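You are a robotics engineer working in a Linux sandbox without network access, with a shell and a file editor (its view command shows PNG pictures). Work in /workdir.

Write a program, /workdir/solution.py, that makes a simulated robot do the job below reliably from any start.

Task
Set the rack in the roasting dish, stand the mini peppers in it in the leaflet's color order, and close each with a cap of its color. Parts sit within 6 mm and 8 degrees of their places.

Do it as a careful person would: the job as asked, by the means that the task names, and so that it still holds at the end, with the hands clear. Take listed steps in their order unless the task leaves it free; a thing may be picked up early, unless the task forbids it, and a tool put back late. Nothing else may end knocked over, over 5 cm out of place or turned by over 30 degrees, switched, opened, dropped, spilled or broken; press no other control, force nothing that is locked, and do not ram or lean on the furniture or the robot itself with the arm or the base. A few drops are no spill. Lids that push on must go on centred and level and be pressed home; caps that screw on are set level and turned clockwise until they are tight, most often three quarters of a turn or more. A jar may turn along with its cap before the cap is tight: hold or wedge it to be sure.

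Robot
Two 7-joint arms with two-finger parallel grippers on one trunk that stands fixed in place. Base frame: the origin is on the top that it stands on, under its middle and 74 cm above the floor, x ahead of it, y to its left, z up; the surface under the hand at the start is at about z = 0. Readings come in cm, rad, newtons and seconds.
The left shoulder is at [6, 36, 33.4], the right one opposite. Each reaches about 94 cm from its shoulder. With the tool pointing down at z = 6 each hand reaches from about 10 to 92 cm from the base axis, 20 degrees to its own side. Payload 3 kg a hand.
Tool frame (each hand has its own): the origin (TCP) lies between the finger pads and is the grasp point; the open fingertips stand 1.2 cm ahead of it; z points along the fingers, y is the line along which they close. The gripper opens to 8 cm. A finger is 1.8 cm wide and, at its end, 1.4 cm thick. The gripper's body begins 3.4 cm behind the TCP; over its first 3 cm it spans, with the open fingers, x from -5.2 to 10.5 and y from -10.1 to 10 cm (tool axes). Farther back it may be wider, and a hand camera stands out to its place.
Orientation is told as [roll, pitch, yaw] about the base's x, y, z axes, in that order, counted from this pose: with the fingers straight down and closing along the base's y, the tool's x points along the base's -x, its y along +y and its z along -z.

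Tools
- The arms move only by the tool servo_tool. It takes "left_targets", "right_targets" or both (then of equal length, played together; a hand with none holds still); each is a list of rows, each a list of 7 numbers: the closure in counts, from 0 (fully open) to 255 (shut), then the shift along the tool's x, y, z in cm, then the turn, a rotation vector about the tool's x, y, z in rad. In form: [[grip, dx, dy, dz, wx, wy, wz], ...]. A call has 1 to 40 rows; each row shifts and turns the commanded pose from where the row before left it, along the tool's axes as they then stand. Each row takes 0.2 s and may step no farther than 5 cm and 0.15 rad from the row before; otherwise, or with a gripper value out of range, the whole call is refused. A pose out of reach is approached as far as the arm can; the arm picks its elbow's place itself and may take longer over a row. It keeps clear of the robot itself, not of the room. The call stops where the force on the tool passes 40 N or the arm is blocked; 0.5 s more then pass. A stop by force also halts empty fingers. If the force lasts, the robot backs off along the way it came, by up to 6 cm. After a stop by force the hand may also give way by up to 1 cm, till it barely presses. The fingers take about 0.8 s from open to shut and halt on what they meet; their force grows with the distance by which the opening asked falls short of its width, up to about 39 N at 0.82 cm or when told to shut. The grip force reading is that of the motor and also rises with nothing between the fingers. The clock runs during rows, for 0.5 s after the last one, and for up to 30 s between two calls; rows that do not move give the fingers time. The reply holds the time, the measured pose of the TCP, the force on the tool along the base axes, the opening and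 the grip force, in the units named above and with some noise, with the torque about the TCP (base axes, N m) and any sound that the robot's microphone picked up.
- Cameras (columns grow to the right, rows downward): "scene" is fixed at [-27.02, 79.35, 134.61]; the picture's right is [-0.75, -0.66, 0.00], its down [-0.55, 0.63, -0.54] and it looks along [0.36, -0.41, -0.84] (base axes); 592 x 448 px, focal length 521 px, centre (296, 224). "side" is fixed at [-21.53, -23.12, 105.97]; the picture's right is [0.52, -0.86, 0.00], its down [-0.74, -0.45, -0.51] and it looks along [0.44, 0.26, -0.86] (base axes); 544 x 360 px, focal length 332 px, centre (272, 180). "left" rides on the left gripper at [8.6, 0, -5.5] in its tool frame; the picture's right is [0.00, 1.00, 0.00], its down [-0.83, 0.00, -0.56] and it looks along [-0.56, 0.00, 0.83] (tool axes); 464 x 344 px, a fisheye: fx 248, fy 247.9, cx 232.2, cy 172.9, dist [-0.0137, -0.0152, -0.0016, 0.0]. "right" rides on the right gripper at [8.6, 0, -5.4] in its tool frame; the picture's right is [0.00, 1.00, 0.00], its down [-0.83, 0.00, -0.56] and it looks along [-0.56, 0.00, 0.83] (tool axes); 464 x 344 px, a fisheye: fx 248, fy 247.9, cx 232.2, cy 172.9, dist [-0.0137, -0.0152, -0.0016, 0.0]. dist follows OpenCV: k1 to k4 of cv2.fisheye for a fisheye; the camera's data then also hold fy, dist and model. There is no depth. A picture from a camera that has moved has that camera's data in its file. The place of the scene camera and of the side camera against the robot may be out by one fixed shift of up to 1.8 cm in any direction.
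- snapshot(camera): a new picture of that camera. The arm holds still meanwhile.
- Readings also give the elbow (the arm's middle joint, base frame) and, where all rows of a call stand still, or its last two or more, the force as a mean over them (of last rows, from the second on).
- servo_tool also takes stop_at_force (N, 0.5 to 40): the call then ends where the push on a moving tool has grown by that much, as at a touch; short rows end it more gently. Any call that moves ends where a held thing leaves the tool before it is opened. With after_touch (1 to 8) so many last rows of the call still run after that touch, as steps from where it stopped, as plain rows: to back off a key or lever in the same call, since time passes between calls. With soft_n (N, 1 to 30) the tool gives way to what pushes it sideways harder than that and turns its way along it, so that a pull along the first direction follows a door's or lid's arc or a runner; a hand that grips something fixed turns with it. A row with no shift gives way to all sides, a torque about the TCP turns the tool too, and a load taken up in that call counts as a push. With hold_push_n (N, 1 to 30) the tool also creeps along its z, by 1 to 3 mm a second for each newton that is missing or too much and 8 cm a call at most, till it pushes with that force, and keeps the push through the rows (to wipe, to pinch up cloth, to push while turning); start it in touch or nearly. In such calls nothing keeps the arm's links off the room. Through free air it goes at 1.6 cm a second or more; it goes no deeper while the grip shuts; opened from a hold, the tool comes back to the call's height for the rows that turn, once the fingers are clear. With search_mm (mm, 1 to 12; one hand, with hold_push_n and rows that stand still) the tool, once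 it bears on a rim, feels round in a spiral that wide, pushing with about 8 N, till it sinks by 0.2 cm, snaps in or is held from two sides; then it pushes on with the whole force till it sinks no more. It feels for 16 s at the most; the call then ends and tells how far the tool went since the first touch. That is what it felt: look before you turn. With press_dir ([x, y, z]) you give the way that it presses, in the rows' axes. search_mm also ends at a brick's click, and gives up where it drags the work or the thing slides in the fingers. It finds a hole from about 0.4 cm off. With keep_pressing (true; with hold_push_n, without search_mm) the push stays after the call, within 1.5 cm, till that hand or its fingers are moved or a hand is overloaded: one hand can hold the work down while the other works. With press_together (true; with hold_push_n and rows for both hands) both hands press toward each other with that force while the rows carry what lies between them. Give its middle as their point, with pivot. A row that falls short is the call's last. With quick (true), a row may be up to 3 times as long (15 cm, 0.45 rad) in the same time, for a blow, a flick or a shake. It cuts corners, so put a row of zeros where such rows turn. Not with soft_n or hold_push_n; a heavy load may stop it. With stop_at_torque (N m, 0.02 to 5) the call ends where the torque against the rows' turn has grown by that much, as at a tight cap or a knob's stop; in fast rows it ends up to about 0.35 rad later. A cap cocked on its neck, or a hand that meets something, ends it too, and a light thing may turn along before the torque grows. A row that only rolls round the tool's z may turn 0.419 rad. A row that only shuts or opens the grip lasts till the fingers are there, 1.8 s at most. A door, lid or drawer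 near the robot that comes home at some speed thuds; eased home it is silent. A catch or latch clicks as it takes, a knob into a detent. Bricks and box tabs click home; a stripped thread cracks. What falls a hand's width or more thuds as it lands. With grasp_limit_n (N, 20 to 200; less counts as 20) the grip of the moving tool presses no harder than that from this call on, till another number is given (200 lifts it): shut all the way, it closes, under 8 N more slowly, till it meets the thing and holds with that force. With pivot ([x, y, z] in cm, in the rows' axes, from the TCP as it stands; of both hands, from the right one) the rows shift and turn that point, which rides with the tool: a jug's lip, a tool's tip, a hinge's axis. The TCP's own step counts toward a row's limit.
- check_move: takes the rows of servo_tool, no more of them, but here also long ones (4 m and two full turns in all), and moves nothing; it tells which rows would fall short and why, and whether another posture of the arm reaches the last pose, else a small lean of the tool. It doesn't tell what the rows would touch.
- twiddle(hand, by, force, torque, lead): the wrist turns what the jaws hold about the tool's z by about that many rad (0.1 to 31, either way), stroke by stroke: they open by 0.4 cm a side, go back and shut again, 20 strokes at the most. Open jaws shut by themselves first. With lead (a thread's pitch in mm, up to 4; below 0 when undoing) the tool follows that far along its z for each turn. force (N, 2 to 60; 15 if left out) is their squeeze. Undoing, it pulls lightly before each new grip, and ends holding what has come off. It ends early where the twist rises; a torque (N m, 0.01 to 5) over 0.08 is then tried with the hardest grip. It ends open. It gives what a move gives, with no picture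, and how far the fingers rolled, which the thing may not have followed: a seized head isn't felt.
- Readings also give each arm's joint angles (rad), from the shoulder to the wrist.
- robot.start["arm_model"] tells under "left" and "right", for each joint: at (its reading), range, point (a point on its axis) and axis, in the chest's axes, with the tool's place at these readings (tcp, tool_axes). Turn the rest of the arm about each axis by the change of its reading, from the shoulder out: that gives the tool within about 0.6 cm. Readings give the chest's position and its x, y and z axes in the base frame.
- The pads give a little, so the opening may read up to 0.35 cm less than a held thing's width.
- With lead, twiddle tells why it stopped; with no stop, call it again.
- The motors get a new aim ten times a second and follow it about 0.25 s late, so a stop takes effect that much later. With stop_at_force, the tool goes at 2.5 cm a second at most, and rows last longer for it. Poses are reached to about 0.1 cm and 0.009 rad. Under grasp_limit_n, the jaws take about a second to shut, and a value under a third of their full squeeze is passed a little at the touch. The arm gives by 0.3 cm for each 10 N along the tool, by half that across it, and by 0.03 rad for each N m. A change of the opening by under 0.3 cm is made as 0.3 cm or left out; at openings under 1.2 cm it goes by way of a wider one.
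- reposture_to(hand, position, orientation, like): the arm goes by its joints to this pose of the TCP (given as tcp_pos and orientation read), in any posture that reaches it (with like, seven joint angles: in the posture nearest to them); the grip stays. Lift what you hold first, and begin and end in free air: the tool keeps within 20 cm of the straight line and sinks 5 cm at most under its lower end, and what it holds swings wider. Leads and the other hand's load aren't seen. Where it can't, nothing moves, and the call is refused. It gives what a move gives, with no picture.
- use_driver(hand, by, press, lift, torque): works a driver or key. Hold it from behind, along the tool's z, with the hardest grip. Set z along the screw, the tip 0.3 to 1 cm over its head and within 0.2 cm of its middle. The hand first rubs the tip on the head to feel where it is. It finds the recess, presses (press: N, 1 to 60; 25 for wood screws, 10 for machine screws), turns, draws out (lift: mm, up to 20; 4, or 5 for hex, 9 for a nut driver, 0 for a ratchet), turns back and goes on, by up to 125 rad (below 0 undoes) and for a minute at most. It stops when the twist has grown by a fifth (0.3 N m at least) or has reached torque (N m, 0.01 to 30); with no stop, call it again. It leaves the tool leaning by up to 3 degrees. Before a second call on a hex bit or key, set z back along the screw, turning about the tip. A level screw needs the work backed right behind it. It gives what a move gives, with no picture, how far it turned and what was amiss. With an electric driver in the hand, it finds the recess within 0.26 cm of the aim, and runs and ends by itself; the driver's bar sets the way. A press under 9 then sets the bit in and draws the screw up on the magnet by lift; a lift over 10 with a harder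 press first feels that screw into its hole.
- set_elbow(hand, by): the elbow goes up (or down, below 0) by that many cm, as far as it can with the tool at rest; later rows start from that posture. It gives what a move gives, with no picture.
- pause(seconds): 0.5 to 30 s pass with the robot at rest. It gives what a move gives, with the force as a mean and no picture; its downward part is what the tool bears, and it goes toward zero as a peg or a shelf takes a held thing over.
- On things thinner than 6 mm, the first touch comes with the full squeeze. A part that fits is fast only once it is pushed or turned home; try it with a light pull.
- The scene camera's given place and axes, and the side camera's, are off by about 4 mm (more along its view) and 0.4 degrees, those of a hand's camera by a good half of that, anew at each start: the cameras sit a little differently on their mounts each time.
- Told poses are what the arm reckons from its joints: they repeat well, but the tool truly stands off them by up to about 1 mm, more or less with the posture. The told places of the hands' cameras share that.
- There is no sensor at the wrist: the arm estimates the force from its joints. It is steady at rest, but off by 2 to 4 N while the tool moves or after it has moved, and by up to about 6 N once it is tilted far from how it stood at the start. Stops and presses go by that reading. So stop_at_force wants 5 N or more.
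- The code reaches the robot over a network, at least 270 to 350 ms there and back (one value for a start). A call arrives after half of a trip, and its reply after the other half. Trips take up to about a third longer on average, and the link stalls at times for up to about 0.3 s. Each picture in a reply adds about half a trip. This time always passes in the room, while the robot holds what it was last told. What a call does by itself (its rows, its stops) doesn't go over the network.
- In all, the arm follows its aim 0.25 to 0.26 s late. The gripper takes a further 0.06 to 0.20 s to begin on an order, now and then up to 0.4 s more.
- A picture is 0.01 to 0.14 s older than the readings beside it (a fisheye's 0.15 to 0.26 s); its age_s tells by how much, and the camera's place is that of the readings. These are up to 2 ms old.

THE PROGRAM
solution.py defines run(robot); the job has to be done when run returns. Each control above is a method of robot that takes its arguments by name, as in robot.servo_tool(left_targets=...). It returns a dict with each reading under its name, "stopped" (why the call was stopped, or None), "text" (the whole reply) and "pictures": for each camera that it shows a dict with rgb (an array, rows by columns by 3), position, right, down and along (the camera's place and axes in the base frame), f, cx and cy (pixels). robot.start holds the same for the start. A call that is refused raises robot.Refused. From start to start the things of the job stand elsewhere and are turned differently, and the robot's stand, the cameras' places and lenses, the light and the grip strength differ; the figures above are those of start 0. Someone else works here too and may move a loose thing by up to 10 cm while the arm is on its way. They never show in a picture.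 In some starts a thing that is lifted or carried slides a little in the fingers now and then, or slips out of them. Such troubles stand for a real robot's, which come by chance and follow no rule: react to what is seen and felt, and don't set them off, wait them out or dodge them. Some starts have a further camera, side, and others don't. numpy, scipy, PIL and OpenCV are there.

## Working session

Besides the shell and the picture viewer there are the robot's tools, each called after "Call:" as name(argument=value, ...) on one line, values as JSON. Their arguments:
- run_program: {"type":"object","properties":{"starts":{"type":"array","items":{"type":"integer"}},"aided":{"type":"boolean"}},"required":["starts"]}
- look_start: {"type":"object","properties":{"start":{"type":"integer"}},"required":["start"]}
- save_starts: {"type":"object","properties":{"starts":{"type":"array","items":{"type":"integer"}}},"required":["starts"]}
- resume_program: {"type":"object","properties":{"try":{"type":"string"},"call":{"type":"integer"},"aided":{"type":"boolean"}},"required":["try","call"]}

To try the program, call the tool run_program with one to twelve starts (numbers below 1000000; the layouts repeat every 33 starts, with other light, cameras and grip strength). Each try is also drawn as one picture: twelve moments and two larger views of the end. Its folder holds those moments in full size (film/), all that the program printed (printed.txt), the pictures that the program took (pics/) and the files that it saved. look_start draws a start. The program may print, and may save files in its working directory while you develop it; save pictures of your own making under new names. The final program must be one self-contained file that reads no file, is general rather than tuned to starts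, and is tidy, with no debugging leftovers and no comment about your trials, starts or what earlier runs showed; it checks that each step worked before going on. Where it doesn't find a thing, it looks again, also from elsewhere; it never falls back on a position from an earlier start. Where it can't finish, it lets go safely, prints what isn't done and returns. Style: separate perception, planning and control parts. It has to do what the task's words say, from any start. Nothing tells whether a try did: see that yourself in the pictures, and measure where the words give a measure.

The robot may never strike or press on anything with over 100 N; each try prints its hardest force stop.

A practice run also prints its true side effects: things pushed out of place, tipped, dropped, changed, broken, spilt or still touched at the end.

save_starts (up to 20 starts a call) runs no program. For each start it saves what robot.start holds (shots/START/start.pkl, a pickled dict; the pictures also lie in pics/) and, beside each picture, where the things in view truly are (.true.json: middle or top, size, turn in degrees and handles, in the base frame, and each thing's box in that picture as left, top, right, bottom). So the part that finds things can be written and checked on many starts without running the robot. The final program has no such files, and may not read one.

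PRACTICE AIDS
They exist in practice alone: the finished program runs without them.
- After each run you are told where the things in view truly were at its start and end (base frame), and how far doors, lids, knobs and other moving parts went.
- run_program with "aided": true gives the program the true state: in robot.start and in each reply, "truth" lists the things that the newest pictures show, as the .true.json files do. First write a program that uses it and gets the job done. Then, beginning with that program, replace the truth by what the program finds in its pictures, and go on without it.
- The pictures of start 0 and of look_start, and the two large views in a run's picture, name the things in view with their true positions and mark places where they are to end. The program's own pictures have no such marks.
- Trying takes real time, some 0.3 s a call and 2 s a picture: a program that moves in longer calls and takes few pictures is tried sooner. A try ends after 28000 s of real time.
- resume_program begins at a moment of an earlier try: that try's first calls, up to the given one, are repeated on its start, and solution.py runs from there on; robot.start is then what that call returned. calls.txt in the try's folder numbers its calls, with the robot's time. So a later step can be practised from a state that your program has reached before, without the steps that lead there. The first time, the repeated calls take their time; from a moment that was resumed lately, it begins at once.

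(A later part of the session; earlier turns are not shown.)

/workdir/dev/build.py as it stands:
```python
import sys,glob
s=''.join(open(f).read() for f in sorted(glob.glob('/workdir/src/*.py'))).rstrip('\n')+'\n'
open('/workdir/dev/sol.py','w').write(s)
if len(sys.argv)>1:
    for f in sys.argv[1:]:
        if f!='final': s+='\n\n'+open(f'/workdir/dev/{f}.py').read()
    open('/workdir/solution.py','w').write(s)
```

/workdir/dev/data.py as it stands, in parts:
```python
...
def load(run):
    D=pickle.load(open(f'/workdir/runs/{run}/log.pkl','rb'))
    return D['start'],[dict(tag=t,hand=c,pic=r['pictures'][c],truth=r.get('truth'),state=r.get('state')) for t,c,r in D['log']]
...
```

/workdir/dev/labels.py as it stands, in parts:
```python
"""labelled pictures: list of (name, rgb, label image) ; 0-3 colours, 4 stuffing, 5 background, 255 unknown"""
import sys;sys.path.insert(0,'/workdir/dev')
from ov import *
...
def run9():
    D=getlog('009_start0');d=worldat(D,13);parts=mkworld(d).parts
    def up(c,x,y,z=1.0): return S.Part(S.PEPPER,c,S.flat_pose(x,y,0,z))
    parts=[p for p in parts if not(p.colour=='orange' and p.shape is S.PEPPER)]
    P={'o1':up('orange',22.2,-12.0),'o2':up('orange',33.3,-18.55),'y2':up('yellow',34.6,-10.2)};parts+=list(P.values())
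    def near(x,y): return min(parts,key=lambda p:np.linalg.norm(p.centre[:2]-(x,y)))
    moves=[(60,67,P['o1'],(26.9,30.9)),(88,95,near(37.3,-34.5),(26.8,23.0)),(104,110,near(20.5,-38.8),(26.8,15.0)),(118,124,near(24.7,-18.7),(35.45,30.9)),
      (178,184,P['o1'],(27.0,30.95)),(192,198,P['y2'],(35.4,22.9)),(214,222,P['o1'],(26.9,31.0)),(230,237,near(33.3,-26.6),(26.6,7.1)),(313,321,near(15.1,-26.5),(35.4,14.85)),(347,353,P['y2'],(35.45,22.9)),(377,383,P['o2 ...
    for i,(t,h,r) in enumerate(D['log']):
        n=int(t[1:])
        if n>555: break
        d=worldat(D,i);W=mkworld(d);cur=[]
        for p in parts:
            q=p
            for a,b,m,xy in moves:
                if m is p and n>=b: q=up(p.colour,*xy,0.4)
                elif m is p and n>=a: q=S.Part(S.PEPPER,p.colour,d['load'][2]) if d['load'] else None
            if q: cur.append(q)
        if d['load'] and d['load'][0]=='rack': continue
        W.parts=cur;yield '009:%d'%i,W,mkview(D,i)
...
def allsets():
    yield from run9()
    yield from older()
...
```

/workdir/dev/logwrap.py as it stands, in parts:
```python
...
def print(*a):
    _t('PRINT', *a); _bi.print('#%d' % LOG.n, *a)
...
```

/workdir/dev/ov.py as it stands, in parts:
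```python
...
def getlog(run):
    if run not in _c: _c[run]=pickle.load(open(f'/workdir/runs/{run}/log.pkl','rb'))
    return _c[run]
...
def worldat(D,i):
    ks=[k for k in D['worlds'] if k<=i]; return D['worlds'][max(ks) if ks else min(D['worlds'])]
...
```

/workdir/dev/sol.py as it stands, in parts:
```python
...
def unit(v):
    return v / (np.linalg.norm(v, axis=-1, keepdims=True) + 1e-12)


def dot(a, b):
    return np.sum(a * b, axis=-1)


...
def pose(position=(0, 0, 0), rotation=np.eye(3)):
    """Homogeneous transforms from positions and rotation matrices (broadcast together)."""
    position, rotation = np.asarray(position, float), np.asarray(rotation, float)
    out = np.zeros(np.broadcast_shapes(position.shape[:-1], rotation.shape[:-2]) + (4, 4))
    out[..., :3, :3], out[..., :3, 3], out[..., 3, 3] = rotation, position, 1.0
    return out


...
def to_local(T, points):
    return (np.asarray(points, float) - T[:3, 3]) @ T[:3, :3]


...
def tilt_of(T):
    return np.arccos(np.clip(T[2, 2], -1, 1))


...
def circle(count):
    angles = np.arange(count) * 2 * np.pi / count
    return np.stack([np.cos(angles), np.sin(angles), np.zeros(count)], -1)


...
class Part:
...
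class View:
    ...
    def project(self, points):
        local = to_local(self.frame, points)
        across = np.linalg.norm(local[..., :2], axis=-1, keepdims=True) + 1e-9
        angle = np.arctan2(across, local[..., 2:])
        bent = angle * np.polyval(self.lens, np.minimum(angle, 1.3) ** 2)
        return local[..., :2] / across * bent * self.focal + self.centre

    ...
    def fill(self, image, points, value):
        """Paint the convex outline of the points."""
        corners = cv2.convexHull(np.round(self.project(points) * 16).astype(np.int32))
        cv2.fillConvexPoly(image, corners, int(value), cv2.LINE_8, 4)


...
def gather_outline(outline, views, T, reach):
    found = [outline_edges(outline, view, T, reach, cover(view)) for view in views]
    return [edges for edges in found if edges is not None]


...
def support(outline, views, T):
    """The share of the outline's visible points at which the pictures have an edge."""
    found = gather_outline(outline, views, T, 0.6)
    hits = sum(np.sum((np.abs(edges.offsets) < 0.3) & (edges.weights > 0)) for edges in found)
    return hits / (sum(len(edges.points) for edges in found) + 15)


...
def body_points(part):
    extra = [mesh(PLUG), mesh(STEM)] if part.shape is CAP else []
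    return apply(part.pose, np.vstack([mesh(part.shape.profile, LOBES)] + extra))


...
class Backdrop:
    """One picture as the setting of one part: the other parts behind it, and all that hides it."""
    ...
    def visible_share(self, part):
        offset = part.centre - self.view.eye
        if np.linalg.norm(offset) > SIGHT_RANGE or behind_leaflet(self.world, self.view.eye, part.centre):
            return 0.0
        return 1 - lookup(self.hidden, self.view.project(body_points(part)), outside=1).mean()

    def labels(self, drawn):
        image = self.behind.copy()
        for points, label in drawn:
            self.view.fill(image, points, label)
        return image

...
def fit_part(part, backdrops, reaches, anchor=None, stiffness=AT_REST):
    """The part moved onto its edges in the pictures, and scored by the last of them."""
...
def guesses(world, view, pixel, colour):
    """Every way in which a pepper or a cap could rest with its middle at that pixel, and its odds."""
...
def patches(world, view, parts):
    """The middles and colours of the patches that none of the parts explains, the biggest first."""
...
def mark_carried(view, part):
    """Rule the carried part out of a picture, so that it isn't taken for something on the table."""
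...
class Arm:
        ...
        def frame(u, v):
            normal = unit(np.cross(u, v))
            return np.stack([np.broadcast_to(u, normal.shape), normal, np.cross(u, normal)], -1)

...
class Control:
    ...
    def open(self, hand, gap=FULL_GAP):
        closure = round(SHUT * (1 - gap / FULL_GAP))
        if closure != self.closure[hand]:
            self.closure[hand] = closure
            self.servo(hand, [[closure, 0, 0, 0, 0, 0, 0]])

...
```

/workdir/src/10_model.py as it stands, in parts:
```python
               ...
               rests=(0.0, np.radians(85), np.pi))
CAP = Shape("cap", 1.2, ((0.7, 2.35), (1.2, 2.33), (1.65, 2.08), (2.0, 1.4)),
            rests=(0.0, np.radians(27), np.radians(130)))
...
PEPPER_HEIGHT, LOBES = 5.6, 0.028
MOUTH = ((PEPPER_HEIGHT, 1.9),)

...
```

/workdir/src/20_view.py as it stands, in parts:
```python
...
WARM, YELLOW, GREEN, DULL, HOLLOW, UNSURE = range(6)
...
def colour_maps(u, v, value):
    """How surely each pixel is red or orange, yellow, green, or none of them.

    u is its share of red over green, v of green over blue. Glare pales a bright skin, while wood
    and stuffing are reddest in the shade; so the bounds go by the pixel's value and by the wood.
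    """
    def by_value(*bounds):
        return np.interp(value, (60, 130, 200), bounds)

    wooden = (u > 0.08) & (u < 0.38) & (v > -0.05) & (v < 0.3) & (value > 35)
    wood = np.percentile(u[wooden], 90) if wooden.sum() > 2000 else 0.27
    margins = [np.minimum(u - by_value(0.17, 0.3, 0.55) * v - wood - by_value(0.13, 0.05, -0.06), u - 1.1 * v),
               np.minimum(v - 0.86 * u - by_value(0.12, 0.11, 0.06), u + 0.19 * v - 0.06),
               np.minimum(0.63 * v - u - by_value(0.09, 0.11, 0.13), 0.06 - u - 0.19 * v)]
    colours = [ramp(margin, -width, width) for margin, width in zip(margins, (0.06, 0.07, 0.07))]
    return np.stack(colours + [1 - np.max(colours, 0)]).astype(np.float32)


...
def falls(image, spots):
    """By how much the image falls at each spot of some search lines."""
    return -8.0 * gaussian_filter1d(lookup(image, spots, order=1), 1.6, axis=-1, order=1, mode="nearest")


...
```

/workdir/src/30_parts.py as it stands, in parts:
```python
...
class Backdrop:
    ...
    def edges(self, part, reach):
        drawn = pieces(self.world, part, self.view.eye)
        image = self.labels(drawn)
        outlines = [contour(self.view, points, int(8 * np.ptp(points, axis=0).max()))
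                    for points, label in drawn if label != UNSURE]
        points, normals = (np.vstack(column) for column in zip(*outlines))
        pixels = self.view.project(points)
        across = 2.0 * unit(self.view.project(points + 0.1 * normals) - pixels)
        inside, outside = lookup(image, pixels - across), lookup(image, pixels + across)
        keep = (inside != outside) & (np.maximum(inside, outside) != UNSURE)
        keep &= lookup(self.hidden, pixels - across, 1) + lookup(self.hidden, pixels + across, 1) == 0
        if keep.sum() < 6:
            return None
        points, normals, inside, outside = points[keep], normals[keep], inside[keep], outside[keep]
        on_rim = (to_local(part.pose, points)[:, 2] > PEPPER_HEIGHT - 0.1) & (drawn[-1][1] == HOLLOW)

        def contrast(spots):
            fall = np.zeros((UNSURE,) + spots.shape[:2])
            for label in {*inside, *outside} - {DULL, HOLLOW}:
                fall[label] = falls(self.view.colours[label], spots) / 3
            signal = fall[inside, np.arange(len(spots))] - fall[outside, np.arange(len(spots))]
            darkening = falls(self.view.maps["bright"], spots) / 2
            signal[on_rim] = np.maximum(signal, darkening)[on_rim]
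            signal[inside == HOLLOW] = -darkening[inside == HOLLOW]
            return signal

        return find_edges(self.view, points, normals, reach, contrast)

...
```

View /workdir/view/a.png

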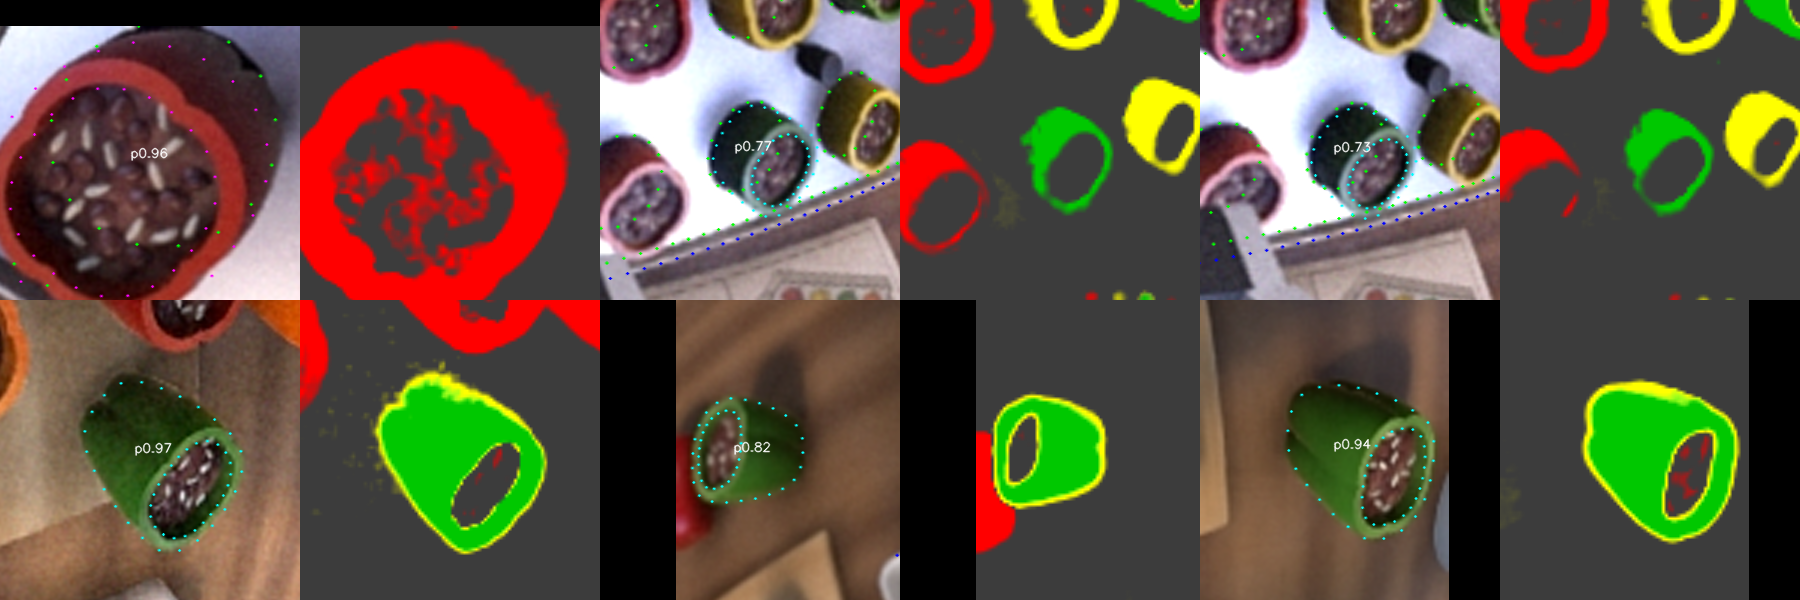

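```bash
cd /workdir && export OMP_NUM_THREADS=1; cat > /tmp/c.py <<'EOF'
import sys;sys.path.insert(0,'/workdir/dev')
from labels import *
np.set_printoptions(precision=2,suppress=True,linewidth=200)
want={'009:53':'red','008_start28:11':'green','008_start31:11':'green'}
for k,(n,W,v) in enumerate(allsets()):
    if n not in want: continue
    for p in W.parts:
        d=np.linalg.norm(p.centre-v.eye)
        if d>42 or want.get(n)!=p.colour or p.shape is not S.PEPPER: continue
        oth=[q for q in W.parts if q is not p];B=S.Backdrop(W,v,p,oth)
        if B.visible_share(p)<0.85: continue
        W2=S.replace(W,parts=oth)
        for px,col in S.patches(W2,v,oth):
            if np.linalg.norm(px-v.project(p.centre))<3.5*248/d:
                print(n,p.centre,px,v.project(p.centre),col)
                for g,o in S.guesses(W2,v,px,col):
                    f=S.fit_part(g,[B],(1.2,0.8,0.5))
                    if S.tilt_of(g.pose)<0.1 or f.score>0.8: print('   ',g,g.centre,'t%.0f'%np.degrees(S.tilt_of(g.pose)),'->',f.centre,'t%.0f'%np.degrees(S.tilt_of(f.pose)),'%.2f'%f.score)
EOF
python3 /tmp/c.py
```

```text
009:53 [35.45 30.9   3.3 ] [113.  51.] [121.8   41.38] red
    red pepper [35.6  31.77  3.3 ] t0 -> [35.48 30.87  3.13] t13 0.80
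    red pepper [35.24 30.49  5.7 ] t0 -> [35.45 31.05  3.99] t3 0.71
    red cap [35.86 32.68  1.6 ] t0 -> [35.33 31.44  1.75] t12 0.34
    red cap [35.5  31.39  4.  ] t0 -> [35.21 30.36  6.07] t23 0.49
    red cap [35.32 30.78  5.15] t130 -> [35.26 30.52  5.66] t148 0.87
    red cap [35.68 32.06  2.75] t130 -> [35.28 30.54  5.7 ] t142 0.86
    red cap [35.32 30.78  5.15] t130 -> [35.29 30.57  5.63] t139 0.84
    red cap [35.32 30.78  5.15] t130 -> [35.24 30.53  5.67] t152 0.87
008_start28:11 [19.73 -5.36  3.87] [410. 189.] [403.83 183.63] green
    green pepper [18.76 -4.2   3.9 ] t0 -> [19.52 -5.05  3.87] t22 0.78
    green cap [16.72 -1.54  1.2 ] t0 -> [19.04 -4.3   1.96] t9 0.82
    green cap [17.48 -2.53  2.2 ] t0 -> [19.25 -4.51  2.31] t7 0.81
008_start28:11 [19.73 -5.36  3.87] [406. 184.] [403.83 183.63] yellow
    yellow pepper [19.42 -5.19  3.9 ] t0 -> [20.09 -5.86  4.36] t1 0.09
    yellow cap [17.48 -2.67  1.2 ] t0 -> [17.27 -3.11  1.26] t0 0.02
    yellow cap [18.2 -3.6  2.2] t0 -> [19.73 -5.3   2.45] t10 0.20
008_start31:11 [14.75 -8.53  3.05] [436. 147.] [431.28 144.99] yellow
    yellow pepper [13.72 -7.86  2.9 ] t0 -> [14.88 -8.83  3.23] t21 0.06
    yellow pepper [14.69 -8.64  3.9 ] t0 -> [14.89 -8.83  3.21] t20 0.06
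    yellow cap [12.07 -6.55  1.2 ] t0 -> [11.22 -6.26  1.48] t14 0.01
008_start31:11 [14.75 -8.53  3.05] [437. 147.] [431.28 144.99] green
    green pepper [13.53 -7.8   2.9 ] t0 -> [14.52 -8.33  2.91] t22 0.77
    green cap [11.86 -6.48  1.2 ] t0 -> [14.09 -7.83  1.39] t10 0.83
```

```bash
cd /workdir && export OMP_NUM_THREADS=1; cat > dev/ed.py <<'EOF'
def sub(f,a,b,n=1):
    f='/workdir/'+f;s=open(f).read(); assert s.count(a)>=1,(f,a); open(f,'w').write(s.replace(a,b) if n==0 else s.replace(a,b,n))
def between(f,a,b,new):
    """replace from the start of a up to (not including) b"""
    f='/workdir/'+f;s=open(f).read();i=s.index(a);j=s.index(b,i) if b else len(s);open(f,'w').write(s[:i]+new+s[j:])
EOF
python3 - <<'EOF'
import sys;sys.path.insert(0,'dev')
from ed import *
f='src/30_parts.py'
sub(f,'''            darkening = falls(self.view.maps["bright"], spots) / 2
            signal[on_rim] = np.maximum(signal, darkening)[on_rim]
            signal[inside == HOLLOW] = -darkening[inside == HOLLOW]
''','''            darkening = falls(self.view.maps["bright"], spots) / 2
            signal[on_rim] = np.maximum(signal, darkening)[on_rim]
            if reach < 0.7:
                signal[inside == HOLLOW] = -darkening[inside == HOLLOW]
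''')
sub(f,"on_rim = (to_local(part.pose, points)[:, 2] > PEPPER_HEIGHT - 0.1) & (drawn[-1][1] == HOLLOW)","on_rim = (to_local(part.pose, points)[:, 2] > PEPPER_HEIGHT - 0.1) & (drawn[-1][1] == HOLLOW) & (inside != HOLLOW)")
sub('src/20_view.py',"    return np.stack(colours + [1 - np.max","    colours[YELLOW] *= 1 - cv2.dilate(colours[GREEN], np.ones((5, 5))) * (u < 0.12)\n    return np.stack(colours + [1 - np.max")
sub('src/10_model.py',"MOUTH = ((PEPPER_HEIGHT, 1.9),)","MOUTH = ((PEPPER_HEIGHT, 1.94),)")
sub('src/10_model.py',"((0.7, 2.35), (1.2, 2.33), (1.65, 2.08), (2.0, 1.4))","((0.7, 2.39), (1.2, 2.37), (1.67, 2.11), (2.03, 1.42))")
EOF
python3 dev/build.py; python3 dev/evalone.py 0;python3 dev/evalone.py 1
```

```text
red pepper          n 28 score [0.97 0.97 0.98] err [0.19 0.32 0.41] tilt [2. 3. 3.] id 15/15 miss 0
orange pepper       n 41 score [0.9  0.95 0.98] err [0.19 0.34 0.49] tilt [3. 5. 7.] id 21/21 miss 0
yellow pepper       n 30 score [0.86 0.91 0.98] err [0.21 0.58 0.68] tilt [2. 5. 6.] id 14/14 miss 0
green pepper        n 39 score [0.87 0.96 0.98] err [0.16 0.27 0.3 ] tilt [1. 3. 6.] id 14/14 miss 0
red pepper dish     n 48 score [0.88 0.9  0.96] err [0.14 0.27 0.32] tilt [2. 6. 7.] id 21/21 miss 0
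orange pepper dish  n 48 score [0.82 0.91 0.97] err [0.2  0.49 0.62] tilt [2. 5. 6.] id 18/20 miss 1
yellow pepper dish  n 47 score [0.73 0.81 0.98] err [0.24 0.32 0.38] tilt [2. 4. 7.] id 19/21 miss 2
green pepper dish   n 47 score [0.75 0.92 0.98] err [0.17 0.27 0.3 ] tilt [1. 2. 3.] id 20/22 miss 0
red cap             n 74 score [0.88 0.96 0.99] err [0.1  0.2  0.23] tilt [2. 5. 5.] id 46/46 miss 0
orange cap          n 53 score [0.94 0.97 0.99] err [0.14 0.24 0.32] tilt [2. 4. 6.] id 29/30 miss 0
yellow cap          n 72 score [0.96 0.97 0.99] err [0.16 0.31 0.41] tilt [3. 6. 8.] id 33/33 miss 0
green cap           n 67 score [0.96 0.98 0.99] err [0.11 0.19 0.24] tilt [1. 4. 5.] id 29/29 miss 0
009:155 green pepper t0 as green cap t130 e0.6 s0.88; 009:155 orange pepper t0 as red pepper t1 e0.0 s0.93; 009:169 green pepper t0 as green cap t128 e1.0 s0.83; 008_start28:9 orange cap t29 as orange cap t2 e0.4 s0.87
30.374573230743408
red pepper          n 50 score [0.95 0.97 0.99] err [0.17 0.28 0.31] tilt [2. 4. 7.] id 29/29 miss 0
orange pepper       n 66 score [0.91 0.94 0.98] err [0.22 0.36 0.44] tilt [4. 7. 8.] id 34/34 miss 0
yellow pepper       n 60 score [0.85 0.92 0.98] err [0.21 0.43 0.49] tilt [ 2.  5. 10.] id 29/29 miss 0
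green pepper        n 63 score [0.93 0.96 0.98] err [0.14 0.24 0.33] tilt [1. 5. 9.] id 30/30 miss 0
red pepper dish     n 28 score [0.89 0.91 0.96] err [0.13 0.24 0.28] tilt [2. 5. 7.] id 11/11 miss 0
orange pepper dish  n 25 score [0.9  0.92 0.96] err [0.19 0.52 0.71] tilt [3. 6. 6.] id 13/14 miss 0
yellow pepper dish  n 30 score [0.76 0.89 0.98] err [0.21 0.32 0.38] tilt [2. 4. 4.] id 15/15 miss 0
green pepper dish   n 30 score [0.82 0.87 0.97] err [0.17 0.3  0.34] tilt [1. 2. 3.] id 12/12 miss 0
red cap             n 66 score [0.79 0.9  0.99] err [0.15 0.24 0.27] tilt [2. 4. 5.] id 34/34 miss 0
orange cap          n 33 score [0.9  0.92 0.99] err [0.21 0.34 0.38] tilt [2. 3. 4.] id 18/19 miss 1
yellow cap          n 44 score [0.92 0.96 0.98] err [0.15 0.32 0.43] tilt [2. 5. 6.] id 18/18 miss 0
green cap           n 52 score [0.84 0.96 0.99] err [0.14 0.21 0.23] tilt [1. 3. 4.] id 21/21 miss 0
009:112 orange pepper t0 as red pepper t1 e0.1 s0.93
27.482358932495117
```

```bash
cd /workdir && export OMP_NUM_THREADS=1; cat > /tmp/c.py <<'EOF'
import sys,pickle,cv2,numpy as np
R=[]
for n,rgb,L,blind in pickle.load(open('/tmp/labels.pkl','rb')):
    im=cv2.GaussianBlur(rgb.astype(np.float32),(0,0),0.7);r,g,b=cv2.split(im);val=im.max(-1)+6;u=(r-g)/val;v=(g-b)/val
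    for c in (0,1):
        k,cc=cv2.connectedComponents((L==c).astype(np.uint8))
        for j in range(1,k):
            m=cc==j
            if m.sum()<120: continue
            row=[c]
            for key in ((u+v)[m],(r-b)[m],g[m],((r-b)/np.sqrt(val))[m]):
                s=key>=np.percentile(key,70);row+=[u[m][s].mean(),v[m][s].mean(),val[m][s].mean()]
            R.append(row)
R=np.array(R);ims=[]
for k in range(4):
    im=np.zeros((450,450,3),np.uint8)
    for t in np.arange(0,0.9,0.1): im[:,int(t*500)]=50;im[int(t*500)]=50
    im[250]=120
    for r in R: cv2.circle(im,(int(r[1+3*k]*500),int(250-r[2+3*k]*500)),2,(0,0,255) if r[0]==0 else (0,200,255),-1)
    ims.append(im)
cv2.imwrite('/workdir/view/a.png',np.hstack(ims))
EOF
python3 /tmp/c.py
```

```text
(no output)
```

View /workdir/view/a.png

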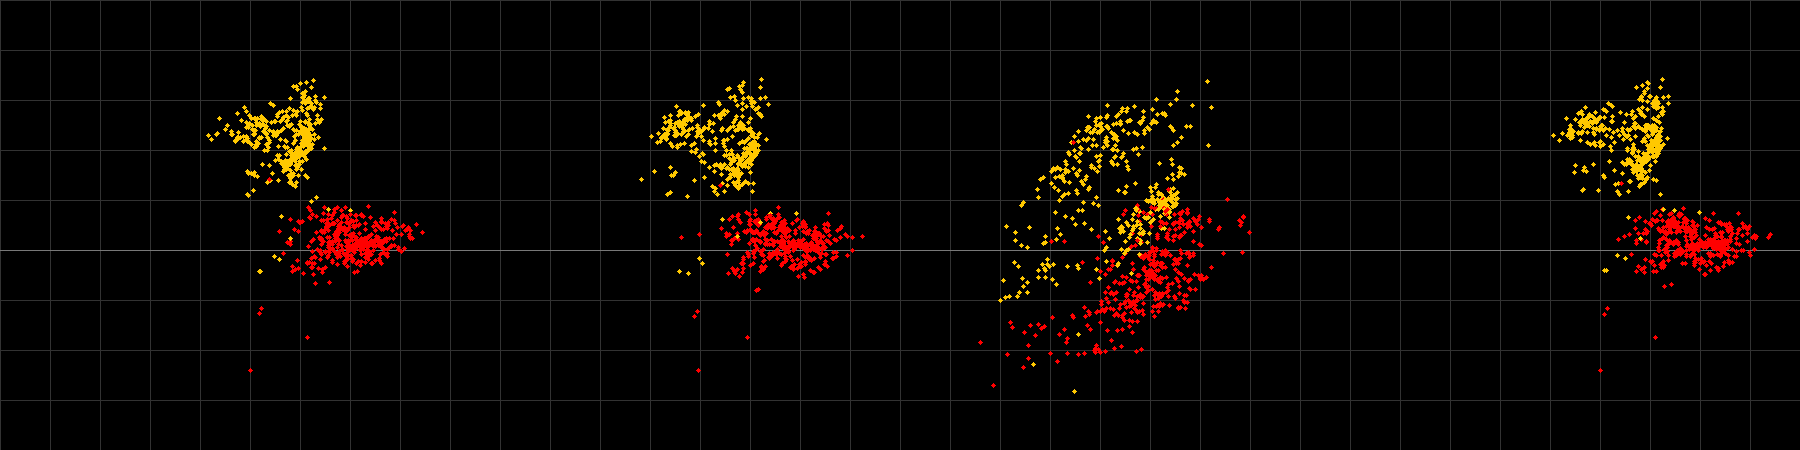

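```bash
cd /workdir && export OMP_NUM_THREADS=1; cat > /tmp/c.py <<'EOF'
import sys;sys.path.insert(0,'/workdir/dev')
from labels import *
np.set_printoptions(precision=2,suppress=True,linewidth=200)
R=[];rng=np.random.default_rng(0)
for n,W,v in run9():
    i=int(n[4:])
    if i<18: continue
    d=worldat(getlog('009_start0'),i)
    if d['load']: S.mark_carried(v,S.Part(S.PEPPER,'red',d['load'][2]))
    for p in W.parts:
        if S.dot(S.unit(p.centre-v.eye),v.frame[:3,2])>0.3: v.fill(v.carried,p.centre+1.1*(S.body_points(p)-p.centre),1)
    row=[i,np.linalg.norm(W.dish[:3,3]-v.eye)]
    for o,T in ((S.DISH_EDGES,W.dish),(S.RACK_EDGES_IN_DISH,W.rack),(S.replace(S.RACK_EDGES,signal=None,walled=True),W.rack)):
        f=S.gather_outline(o,[v],T,0.6);c=sum(len(e.points) for e in f);h=S.support(o,[v],T)*(c+15)
        a=rng.uniform(0,7);T2=S.pose((3*np.cos(a),3*np.sin(a),0))@T;c2=sum(len(e.points) for e in S.gather_outline(o,[v],T2,0.6))
        row+=[c,h/max(c,1),S.support(o,[v],T2)*(c2+15)/max(c2,1) if c2>25 else np.nan]
    R.append(row)
R=np.array(R)
for k,name in enumerate(('dish','holes','rack')):
    for lo,hi in ((0,25),(25,35),(35,50),(50,99)):
        m=(R[:,1]>lo)&(R[:,1]<=hi);s=m&(R[:,2+3*k]>=25)
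        if s.sum(): print(name,lo,hi,'n',m.sum(),'insight',s.sum(),'true',np.percentile(R[s,3+3*k],[0,5,50]),'moved',np.nanpercentile(R[s,4+3*k],[50,90,100]))
EOF
python3 /tmp/c.py
```

```text
dish 0 25 n 26 insight 16 true [0.78 0.8  0.91] moved [0.22 0.58 0.75]
dish 25 35 n 32 insight 31 true [0.75 0.76 0.88] moved [0.24 0.4  0.67]
dish 35 50 n 47 insight 13 true [0.54 0.62 0.91] moved [0.21 0.46 0.46]
dish 50 99 n 55 insight 9 true [0.   0.13 0.72] moved [0.06 0.44 0.67]
holes 0 25 n 26 insight 8 true [0.91 0.93 0.99] moved [0.44 0.59 0.73]
holes 25 35 n 32 insight 10 true [0.92 0.95 1.  ] moved [0.45 0.55 0.64]
holes 35 50 n 47 insight 8 true [0.92 0.94 1.  ] moved [0.3  0.41 0.45]
holes 50 99 n 55 insight 2 true [1. 1. 1.] moved [0.26 0.29 0.29]
rack 0 25 n 26 insight 13 true [0.47 0.64 0.87] moved [0.48 0.6  0.8 ]
rack 25 35 n 32 insight 30 true [0.38 0.5  0.73] moved [0.35 0.62 0.71]
rack 35 50 n 47 insight 14 true [0.37 0.4  0.89] moved [0.31 0.65 0.68]
rack 50 99 n 55 insight 7 true [0.41 0.44 1.  ] moved [0.37 0.47 0.51]
```

```bash
cd /workdir && wc -l src/* && cat src/00_head.py src/10_model.py
```

```text
  108 src/00_head.py
  103 src/10_model.py
  167 src/20_view.py
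  177 src/25_things.py
  289 src/30_parts.py
   92 src/35_eyes.py
  130 src/40_arm.py
  108 src/45_solids.py
  149 src/50_plan.py
  219 src/60_transfer.py
   73 src/70_control.py
  387 src/80_job.py
 2002 total
"""Dish of stuffed peppers: rack into the dish, peppers into the rack, caps onto the peppers.

The file has four parts: perception (hand-camera pictures to poses), planning (postures, grasps
and collision-free paths), control (moves and grips that are checked) and the job itself.
Lengths are in cm and angles in rad, in the base frame unless a comment says otherwise.
"""
from contextlib import suppress
from dataclasses import dataclass, field, replace
from functools import lru_cache, partial
from operator import itemgetter

import cv2
import numpy as np
from scipy.linalg import block_diag
from scipy.ndimage import gaussian_filter1d, map_coordinates
from scipy.sparse.csgraph import dijkstra
from scipy.spatial.transform import Rotation

HANDS = ("left", "right")
UP = np.array([0.0, 0.0, 1.0])
TOOL_DOWN = np.diag([-1.0, 1.0, -1.0])


class StepFailed(Exception):
    """A step did not work out; the job looks again and goes on from what it sees."""


# ----------------------------------------------------------------------------------------------
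# Geometry
# ----------------------------------------------------------------------------------------------

def unit(v):
    return v / (np.linalg.norm(v, axis=-1, keepdims=True) + 1e-12)


def dot(a, b):
    return np.sum(a * b, axis=-1)


def turn(axis, angle):
    """Rotation matrices about one unit axis, for any array of angles."""
    x, y, z = axis
    cross = np.array([[0.0, -z, y], [z, 0.0, -x], [-y, x, 0.0]])
    angle = np.asarray(angle, float)[..., None, None]
    return np.eye(3) + np.sin(angle) * cross + (1 - np.cos(angle)) * (cross @ cross)


def pose(position=(0, 0, 0), rotation=np.eye(3)):
    """Homogeneous transforms from positions and rotation matrices (broadcast together)."""
    position, rotation = np.asarray(position, float), np.asarray(rotation, float)
    out = np.zeros(np.broadcast_shapes(position.shape[:-1], rotation.shape[:-2]) + (4, 4))
    out[..., :3, :3], out[..., :3, 3], out[..., 3, 3] = rotation, position, 1.0
    return out


def flat_pose(x, y, yaw, z=0.0):
    return pose(np.stack(np.broadcast_arrays(x, y, z), -1), turn(UP, yaw))


def axis_pose(position, axis):
    """A pose with its z along the axis and, unless that is upright, its y level."""
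    axis = unit(np.asarray(axis, float))
    heading = turn(UP, np.arctan2(axis[1], axis[0]))
    return pose(position, heading @ turn((0, 1, 0), np.arccos(np.clip(axis[2], -1, 1))))


def nudged(T, change):
    """The pose shifted by change[:3] and turned about its own origin by change[3:]."""
    change = np.asarray(change, float)
    return pose(T[:3, 3] + change[..., :3], Rotation.from_rotvec(change[..., 3:]).as_matrix() @ T[:3, :3])


def raised(T, height):
    out = np.array(T)
    out[..., 2, 3] += height
    return out


def apply(T, points):
    return np.asarray(points, float) @ np.swapaxes(T[..., :3, :3], -1, -2) + T[..., None, :3, 3]


def to_local(T, points):
    return (np.asarray(points, float) - T[:3, 3]) @ T[:3, :3]


def yaw_of(T):
    return np.arctan2(T[1, 0], T[0, 0])


def tilt_of(T):
    return np.arccos(np.clip(T[2, 2], -1, 1))


def angle_about(axis, start, end):
    """The turn about the axis that takes one direction closest to another."""
    return np.arctan2(dot(np.cross(start, end), axis), dot(start, end) - dot(start, axis) * dot(end, axis))


def grid(*axes):
    return np.stack(np.meshgrid(*axes, indexing="ij"), -1).reshape(-1, len(axes)).astype(float)


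def circle(count):
    angles = np.arange(count) * 2 * np.pi / count
    return np.stack([np.cos(angles), np.sin(angles), np.zeros(count)], -1)


# ----------------------------------------------------------------------------------------------
# The things of the job
# ----------------------------------------------------------------------------------------------

COLOURS = ("red", "orange", "yellow", "green")

DISH_HALF, DISH_RIM, DISH_FLOOR, DISH_WALL = (17.25, 9.5), 3.4, 0.4, 0.3
RACK_HALF, RACK_TOP = (16.65, 8.9), 2.4
KNOB_RADIUS, KNOB_TOP = 0.87, 5.0
HOLES, HOLE_RADIUS = grid((4.3, -4.3), (12.0, 4.0, -4.0, -12.0))[:, ::-1], 2.55
BOARD_HALVES, BOARD_TOP = ((16.4, 8.95), (15.85, 8.0)), 1.0
SHEET_WIDTH, SHEET_HEIGHT, SHEET_LEAN, SHEET_FOOT = 42.0, 29.7, np.radians(25), 20.0
PLAN_SCALE = (0.304, 0.318)     # of the leaflet's drawing of the rack from above


@dataclass(frozen=True, eq=False)
class Shape:
    """A kind of part. Its origin is the middle of its bottom, and its z points to its top."""
    name: str
    middle: float           # height of its middle
    profile: tuple = ()     # (height, radius) of the coloured skin, which has four lobes
    rests: tuple = (0.0,)   # tilts at which it lies still


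RACK = Shape("rack", RACK_TOP)
PEPPER = Shape("pepper", 2.9, ((0.0, 1.25), (0.35, 1.74), (1.1, 2.07), (2.4, 2.36), (4.2, 2.55), (5.6, 2.5)),
               rests=(0.0, np.radians(85), np.pi))
CAP = Shape("cap", 1.2, ((0.7, 2.39), (1.2, 2.37), (1.67, 2.11), (2.03, 1.42)),
            rests=(0.0, np.radians(27), np.radians(130)))
PLUG, CALYX, STEM = ((0.0, 1.35), (0.7, 1.65)), ((1.9, 1.0),), ((2.2, 0.5), (3.9, 0.8))
PEPPER_HEIGHT, LOBES = 5.6, 0.028
MOUTH = ((PEPPER_HEIGHT, 1.94),)


@dataclass(eq=False)
class Part:
    shape: Shape
    colour: str
    pose: np.ndarray
    views: list = field(default_factory=list)   # the latest pictures that show it at this pose
    score: float = 0.0                          # how well it matched them, up to 1

    @property
    def centre(self):
        return self.pose[:3, 3] + self.shape.middle * self.pose[:3, 2]

    def __str__(self):
        return f"{self.colour} {self.shape.name}"


@dataclass
class World:
    """What is known of the table. Dish, rack and boards have their x along their long side."""
    corner: np.ndarray = field(default_factory=lambda: np.array([66.0, -51.0]))
    leaflet: np.ndarray = None
    order: list = None                              # the colour of each hole
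    dish: np.ndarray = None
    rack: np.ndarray = None                         # None while it is carried
    boards: list = field(default_factory=list)      # (half sizes, pose)
    parts: list = field(default_factory=list)       # the peppers and caps that are not being carried

    def without(self, part):
        return replace(self, rack=None if part.shape is RACK else self.rack,
                       parts=[other for other in self.parts if other is not part])

    def rack_seated(self):
        return (self.rack is not None and tilt_of(self.rack) < 0.04
                and np.linalg.norm(self.rack[:3, 3] - raised(self.dish, DISH_FLOOR)[:3, 3]) < 0.6)

    def seat(self, shape, hole):
        """Where the pepper of a hole belongs, or its cap."""
        if shape is PEPPER:
            return flat_pose(*apply(self.rack, [(*HOLES[hole], 0)])[0, :2], yaw_of(self.rack), DISH_FLOOR)
        pepper = self.seated(PEPPER, hole)
        mouth = apply(pepper.pose, [(0, 0, PEPPER_HEIGHT)])[0]
        return flat_pose(*mouth[:2], yaw_of(self.rack), DISH_FLOOR + PEPPER_HEIGHT - PLUG[1][0])

    def seated(self, shape, hole):
        """The part that sits as it should at a hole, or None."""
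        if not self.rack_seated() or (shape is CAP and not self.seated(PEPPER, hole)):
            return None
        seat = self.seat(shape, hole)
        for part in self.parts:
            miss = part.centre - apply(seat, [(0, 0, shape.middle)])[0]
            if (part.shape is shape and part.colour == self.order[hole] and np.linalg.norm(miss[:2]) < 0.5
                    and abs(miss[2]) < 0.5 and tilt_of(part.pose) < np.radians(9)):
                return part
        return None

    def open_holes(self, shape):
        return [hole for hole in range(len(HOLES)) if not self.seated(shape, hole)]

    def loose(self, shape):
        """The parts of a shape that have yet to be placed: of each colour the likeliest two in all."""
        placed = [self.seated(shape, hole) for hole in range(len(HOLES))]
        loose = []
        for colour in COLOURS:
            alike = [part for part in self.parts if part.shape is shape and part.colour == colour]
            alike.sort(key=lambda part: (part not in placed, -part.score))
            loose += [part for part in alike[:self.order.count(colour)] if part not in placed]
        return loose
```

```bash
cd /workdir && cat src/20_view.py
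```

```text
# ----------------------------------------------------------------------------------------------
# Perception: pictures, edges and the fit of a pose to them
# ----------------------------------------------------------------------------------------------

WARM, YELLOW, GREEN, DULL, HOLLOW, UNSURE = range(6)
LABELS = {"red": WARM, "orange": WARM, "yellow": YELLOW, "green": GREEN}


def ramp(value, low, high):
    return np.clip((value - low) / (high - low), 0.0, 1.0)


def colour_maps(u, v, value):
    """How surely each pixel is red or orange, yellow, green, or none of them.

    u is its share of red over green, v of green over blue. Glare pales a bright skin, while wood
    and stuffing are reddest in the shade; so the bounds go by the pixel's value and by the wood.
    """
    def by_value(*bounds):
        return np.interp(value, (60, 130, 200), bounds)

    wooden = (u > 0.08) & (u < 0.38) & (v > -0.05) & (v < 0.3) & (value > 35)
    wood = np.percentile(u[wooden], 90) if wooden.sum() > 2000 else 0.27
    margins = [np.minimum(u - by_value(0.17, 0.3, 0.55) * v - wood - by_value(0.13, 0.05, -0.06), u - 1.1 * v),
               np.minimum(v - 0.86 * u - by_value(0.12, 0.11, 0.06), u + 0.19 * v - 0.06),
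               np.minimum(0.63 * v - u - by_value(0.09, 0.11, 0.13), 0.06 - u - 0.19 * v)]
    colours = [ramp(margin, -width, width) for margin, width in zip(margins, (0.06, 0.07, 0.07))]
    colours[YELLOW] *= 1 - cv2.dilate(colours[GREEN], np.ones((5, 5))) * (u < 0.12)
    return np.stack(colours + [1 - np.max(colours, 0)]).astype(np.float32)


def finger_hulls(gap):
    """Convex pieces (tool frame) that cover what a hand's camera sees of its own gripper."""
    tip = np.vstack([grid((-1.05, 1.05), (-0.1, 1.6), (1.4,)), grid((-1.2, 1.2), (-0.1, 2.1), (-0.9,))])
    root = np.vstack([grid((-1.2, 1.2), (0.2, 2.1), (-0.6,)), grid((-1.3, 1.3), (1.0, 3.1), (-3.6,))])
    fingers = [(piece + (0, gap / 2, 0)) * (1, side, 1) for piece in (tip, root) for side in (1, -1)]
    return fingers + [grid((-2.3, 2.3), (y, y + 1.5), (-3.15, -6.0)) for y in np.arange(-10.5, 10, 1.5)]


class View:
    """A picture of a hand's fisheye camera, with the maps that things are looked for in."""

    def __init__(self, picture, hand, tool, gap, mount, screens=()):
        axes = np.array([picture["right"], picture["down"], picture["along"]], float).T
        self.hand, self.tool, self.screens = hand, tool, list(screens)
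        self.told = pose(picture["position"], Rotation.from_matrix(axes).as_matrix())
        self.frame = self.told @ mount
        self.focal = np.array([picture["f"], picture["fy"]], float)
        self.centre = np.array([picture["cx"], picture["cy"]], float)
        self.lens = np.r_[np.asarray(picture["dist"], float)[::-1], 1.0]

        self.rgb = r, g, b = cv2.split(cv2.GaussianBlur(picture["rgb"].astype(np.float32), (0, 0), 0.7))
        value = np.maximum(np.maximum(r, g), b) + 6
        self.chroma = np.stack([r - g, g - b]) / value
        self.colours = colour_maps(*self.chroma, value)
        self.maps = {"bright": np.log(value), "light": np.log(g + 6), "pale": np.log(b + 6), "dark": -np.log(b + 6)}

        rows, columns = np.indices(value.shape)
        self.blind = (np.hypot(columns - self.centre[0], rows - self.centre[1]) > self.focal[0]).astype(np.uint8)
        self.carried = np.zeros_like(self.blind)
        for hull in finger_hulls(gap):
            self.fill(self.blind, apply(tool, hull), 1)

    @property
    def eye(self):
        return self.frame[:3, 3]

    def project(self, points):
        local = to_local(self.frame, points)
        across = np.linalg.norm(local[..., :2], axis=-1, keepdims=True) + 1e-9
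        angle = np.arctan2(across, local[..., 2:])
        bent = angle * np.polyval(self.lens, np.minimum(angle, 1.3) ** 2)
        return local[..., :2] / across * bent * self.focal + self.centre

    def meet(self, pixels, height):
        """Where the rays of the pixels meet a level plane."""
        flat = (np.asarray(pixels, float) - self.centre) / self.focal
        bent = angle = np.linalg.norm(flat, axis=-1, keepdims=True) + 1e-9
        for _ in range(5):
            angle = bent / np.polyval(self.lens, angle ** 2)
        rays = np.concatenate([flat / bent * np.sin(angle), np.cos(angle)], -1) @ self.frame[:3, :3].T
        return self.eye + rays * (height - self.eye[2]) / np.minimum(rays[..., 2:], -1e-3)

    def fill(self, image, points, value):
        """Paint the convex outline of the points."""
        corners = cv2.convexHull(np.round(self.project(points) * 16).astype(np.int32))
        cv2.fillConvexPoly(image, corners, int(value), cv2.LINE_8, 4)


def lookup(image, pixels, outside=0, order=0):
    return map_coordinates(image, (pixels[..., 1], pixels[..., 0]), order=order, cval=outside)


def falls(image, spots):
    """By how much the image falls at each spot of some search lines."""
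    return -8.0 * gaussian_filter1d(lookup(image, spots, order=1), 1.6, axis=-1, order=1, mode="nearest")


def edge_offsets(fall, steps):
    """For each search line: where its nearest strong fall is, and how clear that is."""
    best = np.argmax((np.minimum(fall, 0.3 + 0.3 * fall) * np.exp(-(steps / steps[-1]) ** 2))[:, 1:-1], -1) + 1
    rows = np.arange(len(best))
    for _ in range(3):
        best = np.clip(best + np.sign(fall[rows, best + 1] - fall[rows, best - 1]).astype(int)
                       * (np.maximum(fall[rows, best + 1], fall[rows, best - 1]) > fall[rows, best]), 1, len(steps) - 2)
    before, peak, after = (fall[rows, best + shift] for shift in (-1, 0, 1))
    between = np.clip(0.5 * (before - after) / np.minimum(before - 2 * peak + after, -1e-6), -1, 1)
    return steps[best] + between * (steps[1] - steps[0]), ramp(peak, 0.04, 0.25)


@dataclass
class Edges:
    """Points of a model, and how far (cm, along normal) a picture's edges lie from them."""
    view: View
    points: np.ndarray
    normals: np.ndarray
    offsets: np.ndarray
    weights: np.ndarray

    def levers(self, origin):
        return np.c_[self.normals, np.cross(self.points - origin, self.normals)]


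def find_edges(view, points, normals, reach, signal):
    """Search across a contour. normals point out of it and across the line of sight."""
    pixels = view.project(points)
    per_cm = (view.project(points + 0.1 * normals) - pixels) / 0.1
    scale = np.linalg.norm(per_cm, axis=-1)
    half = int(2 * (reach * np.median(scale) + 3))
    steps = np.arange(-half, half + 1) / 2
    offsets, weights = edge_offsets(signal(pixels[:, None] + steps[:, None] * unit(per_cm)[:, None]), steps)
    return Edges(view, points, normals, offsets / scale, weights / (0.15 ** 2 + (1.5 / scale) ** 2))


def least_squares(rows, offsets, weights, stiffness, pull, reach):
    """The step that best explains the offsets, discounting outliers, against a spring."""
    step = np.zeros(rows.shape[1])
    for width in (2.0, 1.0, 0.6, 0.4):
        trust = weights / (1 + ((offsets - rows @ step) / (width * reach)) ** 2) ** 2
        step = np.linalg.solve(rows.T * trust @ rows + stiffness, rows.T @ (trust * offsets) + stiffness @ pull)
    return step


def difference(T, start):
    """The change that nudged() needs to take the start to the pose."""
    return np.r_[T[:3, 3] - start[:3, 3], Rotation.from_matrix(T[:3, :3] @ start[:3, :3].T).as_rotvec()]


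def springs(shift, spin, axes=np.eye(3)):
    """A stiffness that lets a pose move by about so much along and about the given axes."""
    both = np.kron(np.eye(2), axes)
    return both @ np.diag(1 / np.r_[shift, spin] ** 2) @ both.T


def fit_pose(T, gather, anchor, stiffness, reaches):
    """Move a pose onto the edges that gather(pose, reach) finds; springs tie it to anchor(pose)."""
    for reach in reaches:
        found = gather(T, reach)
        if not found:
            break
        T = nudged(T, least_squares(np.vstack([e.levers(T[:3, 3]) for e in found]),
                                    np.concatenate([e.offsets for e in found]),
                                    np.concatenate([e.weights for e in found]),
                                    stiffness, difference(anchor(T), T), reach))
    return T
```

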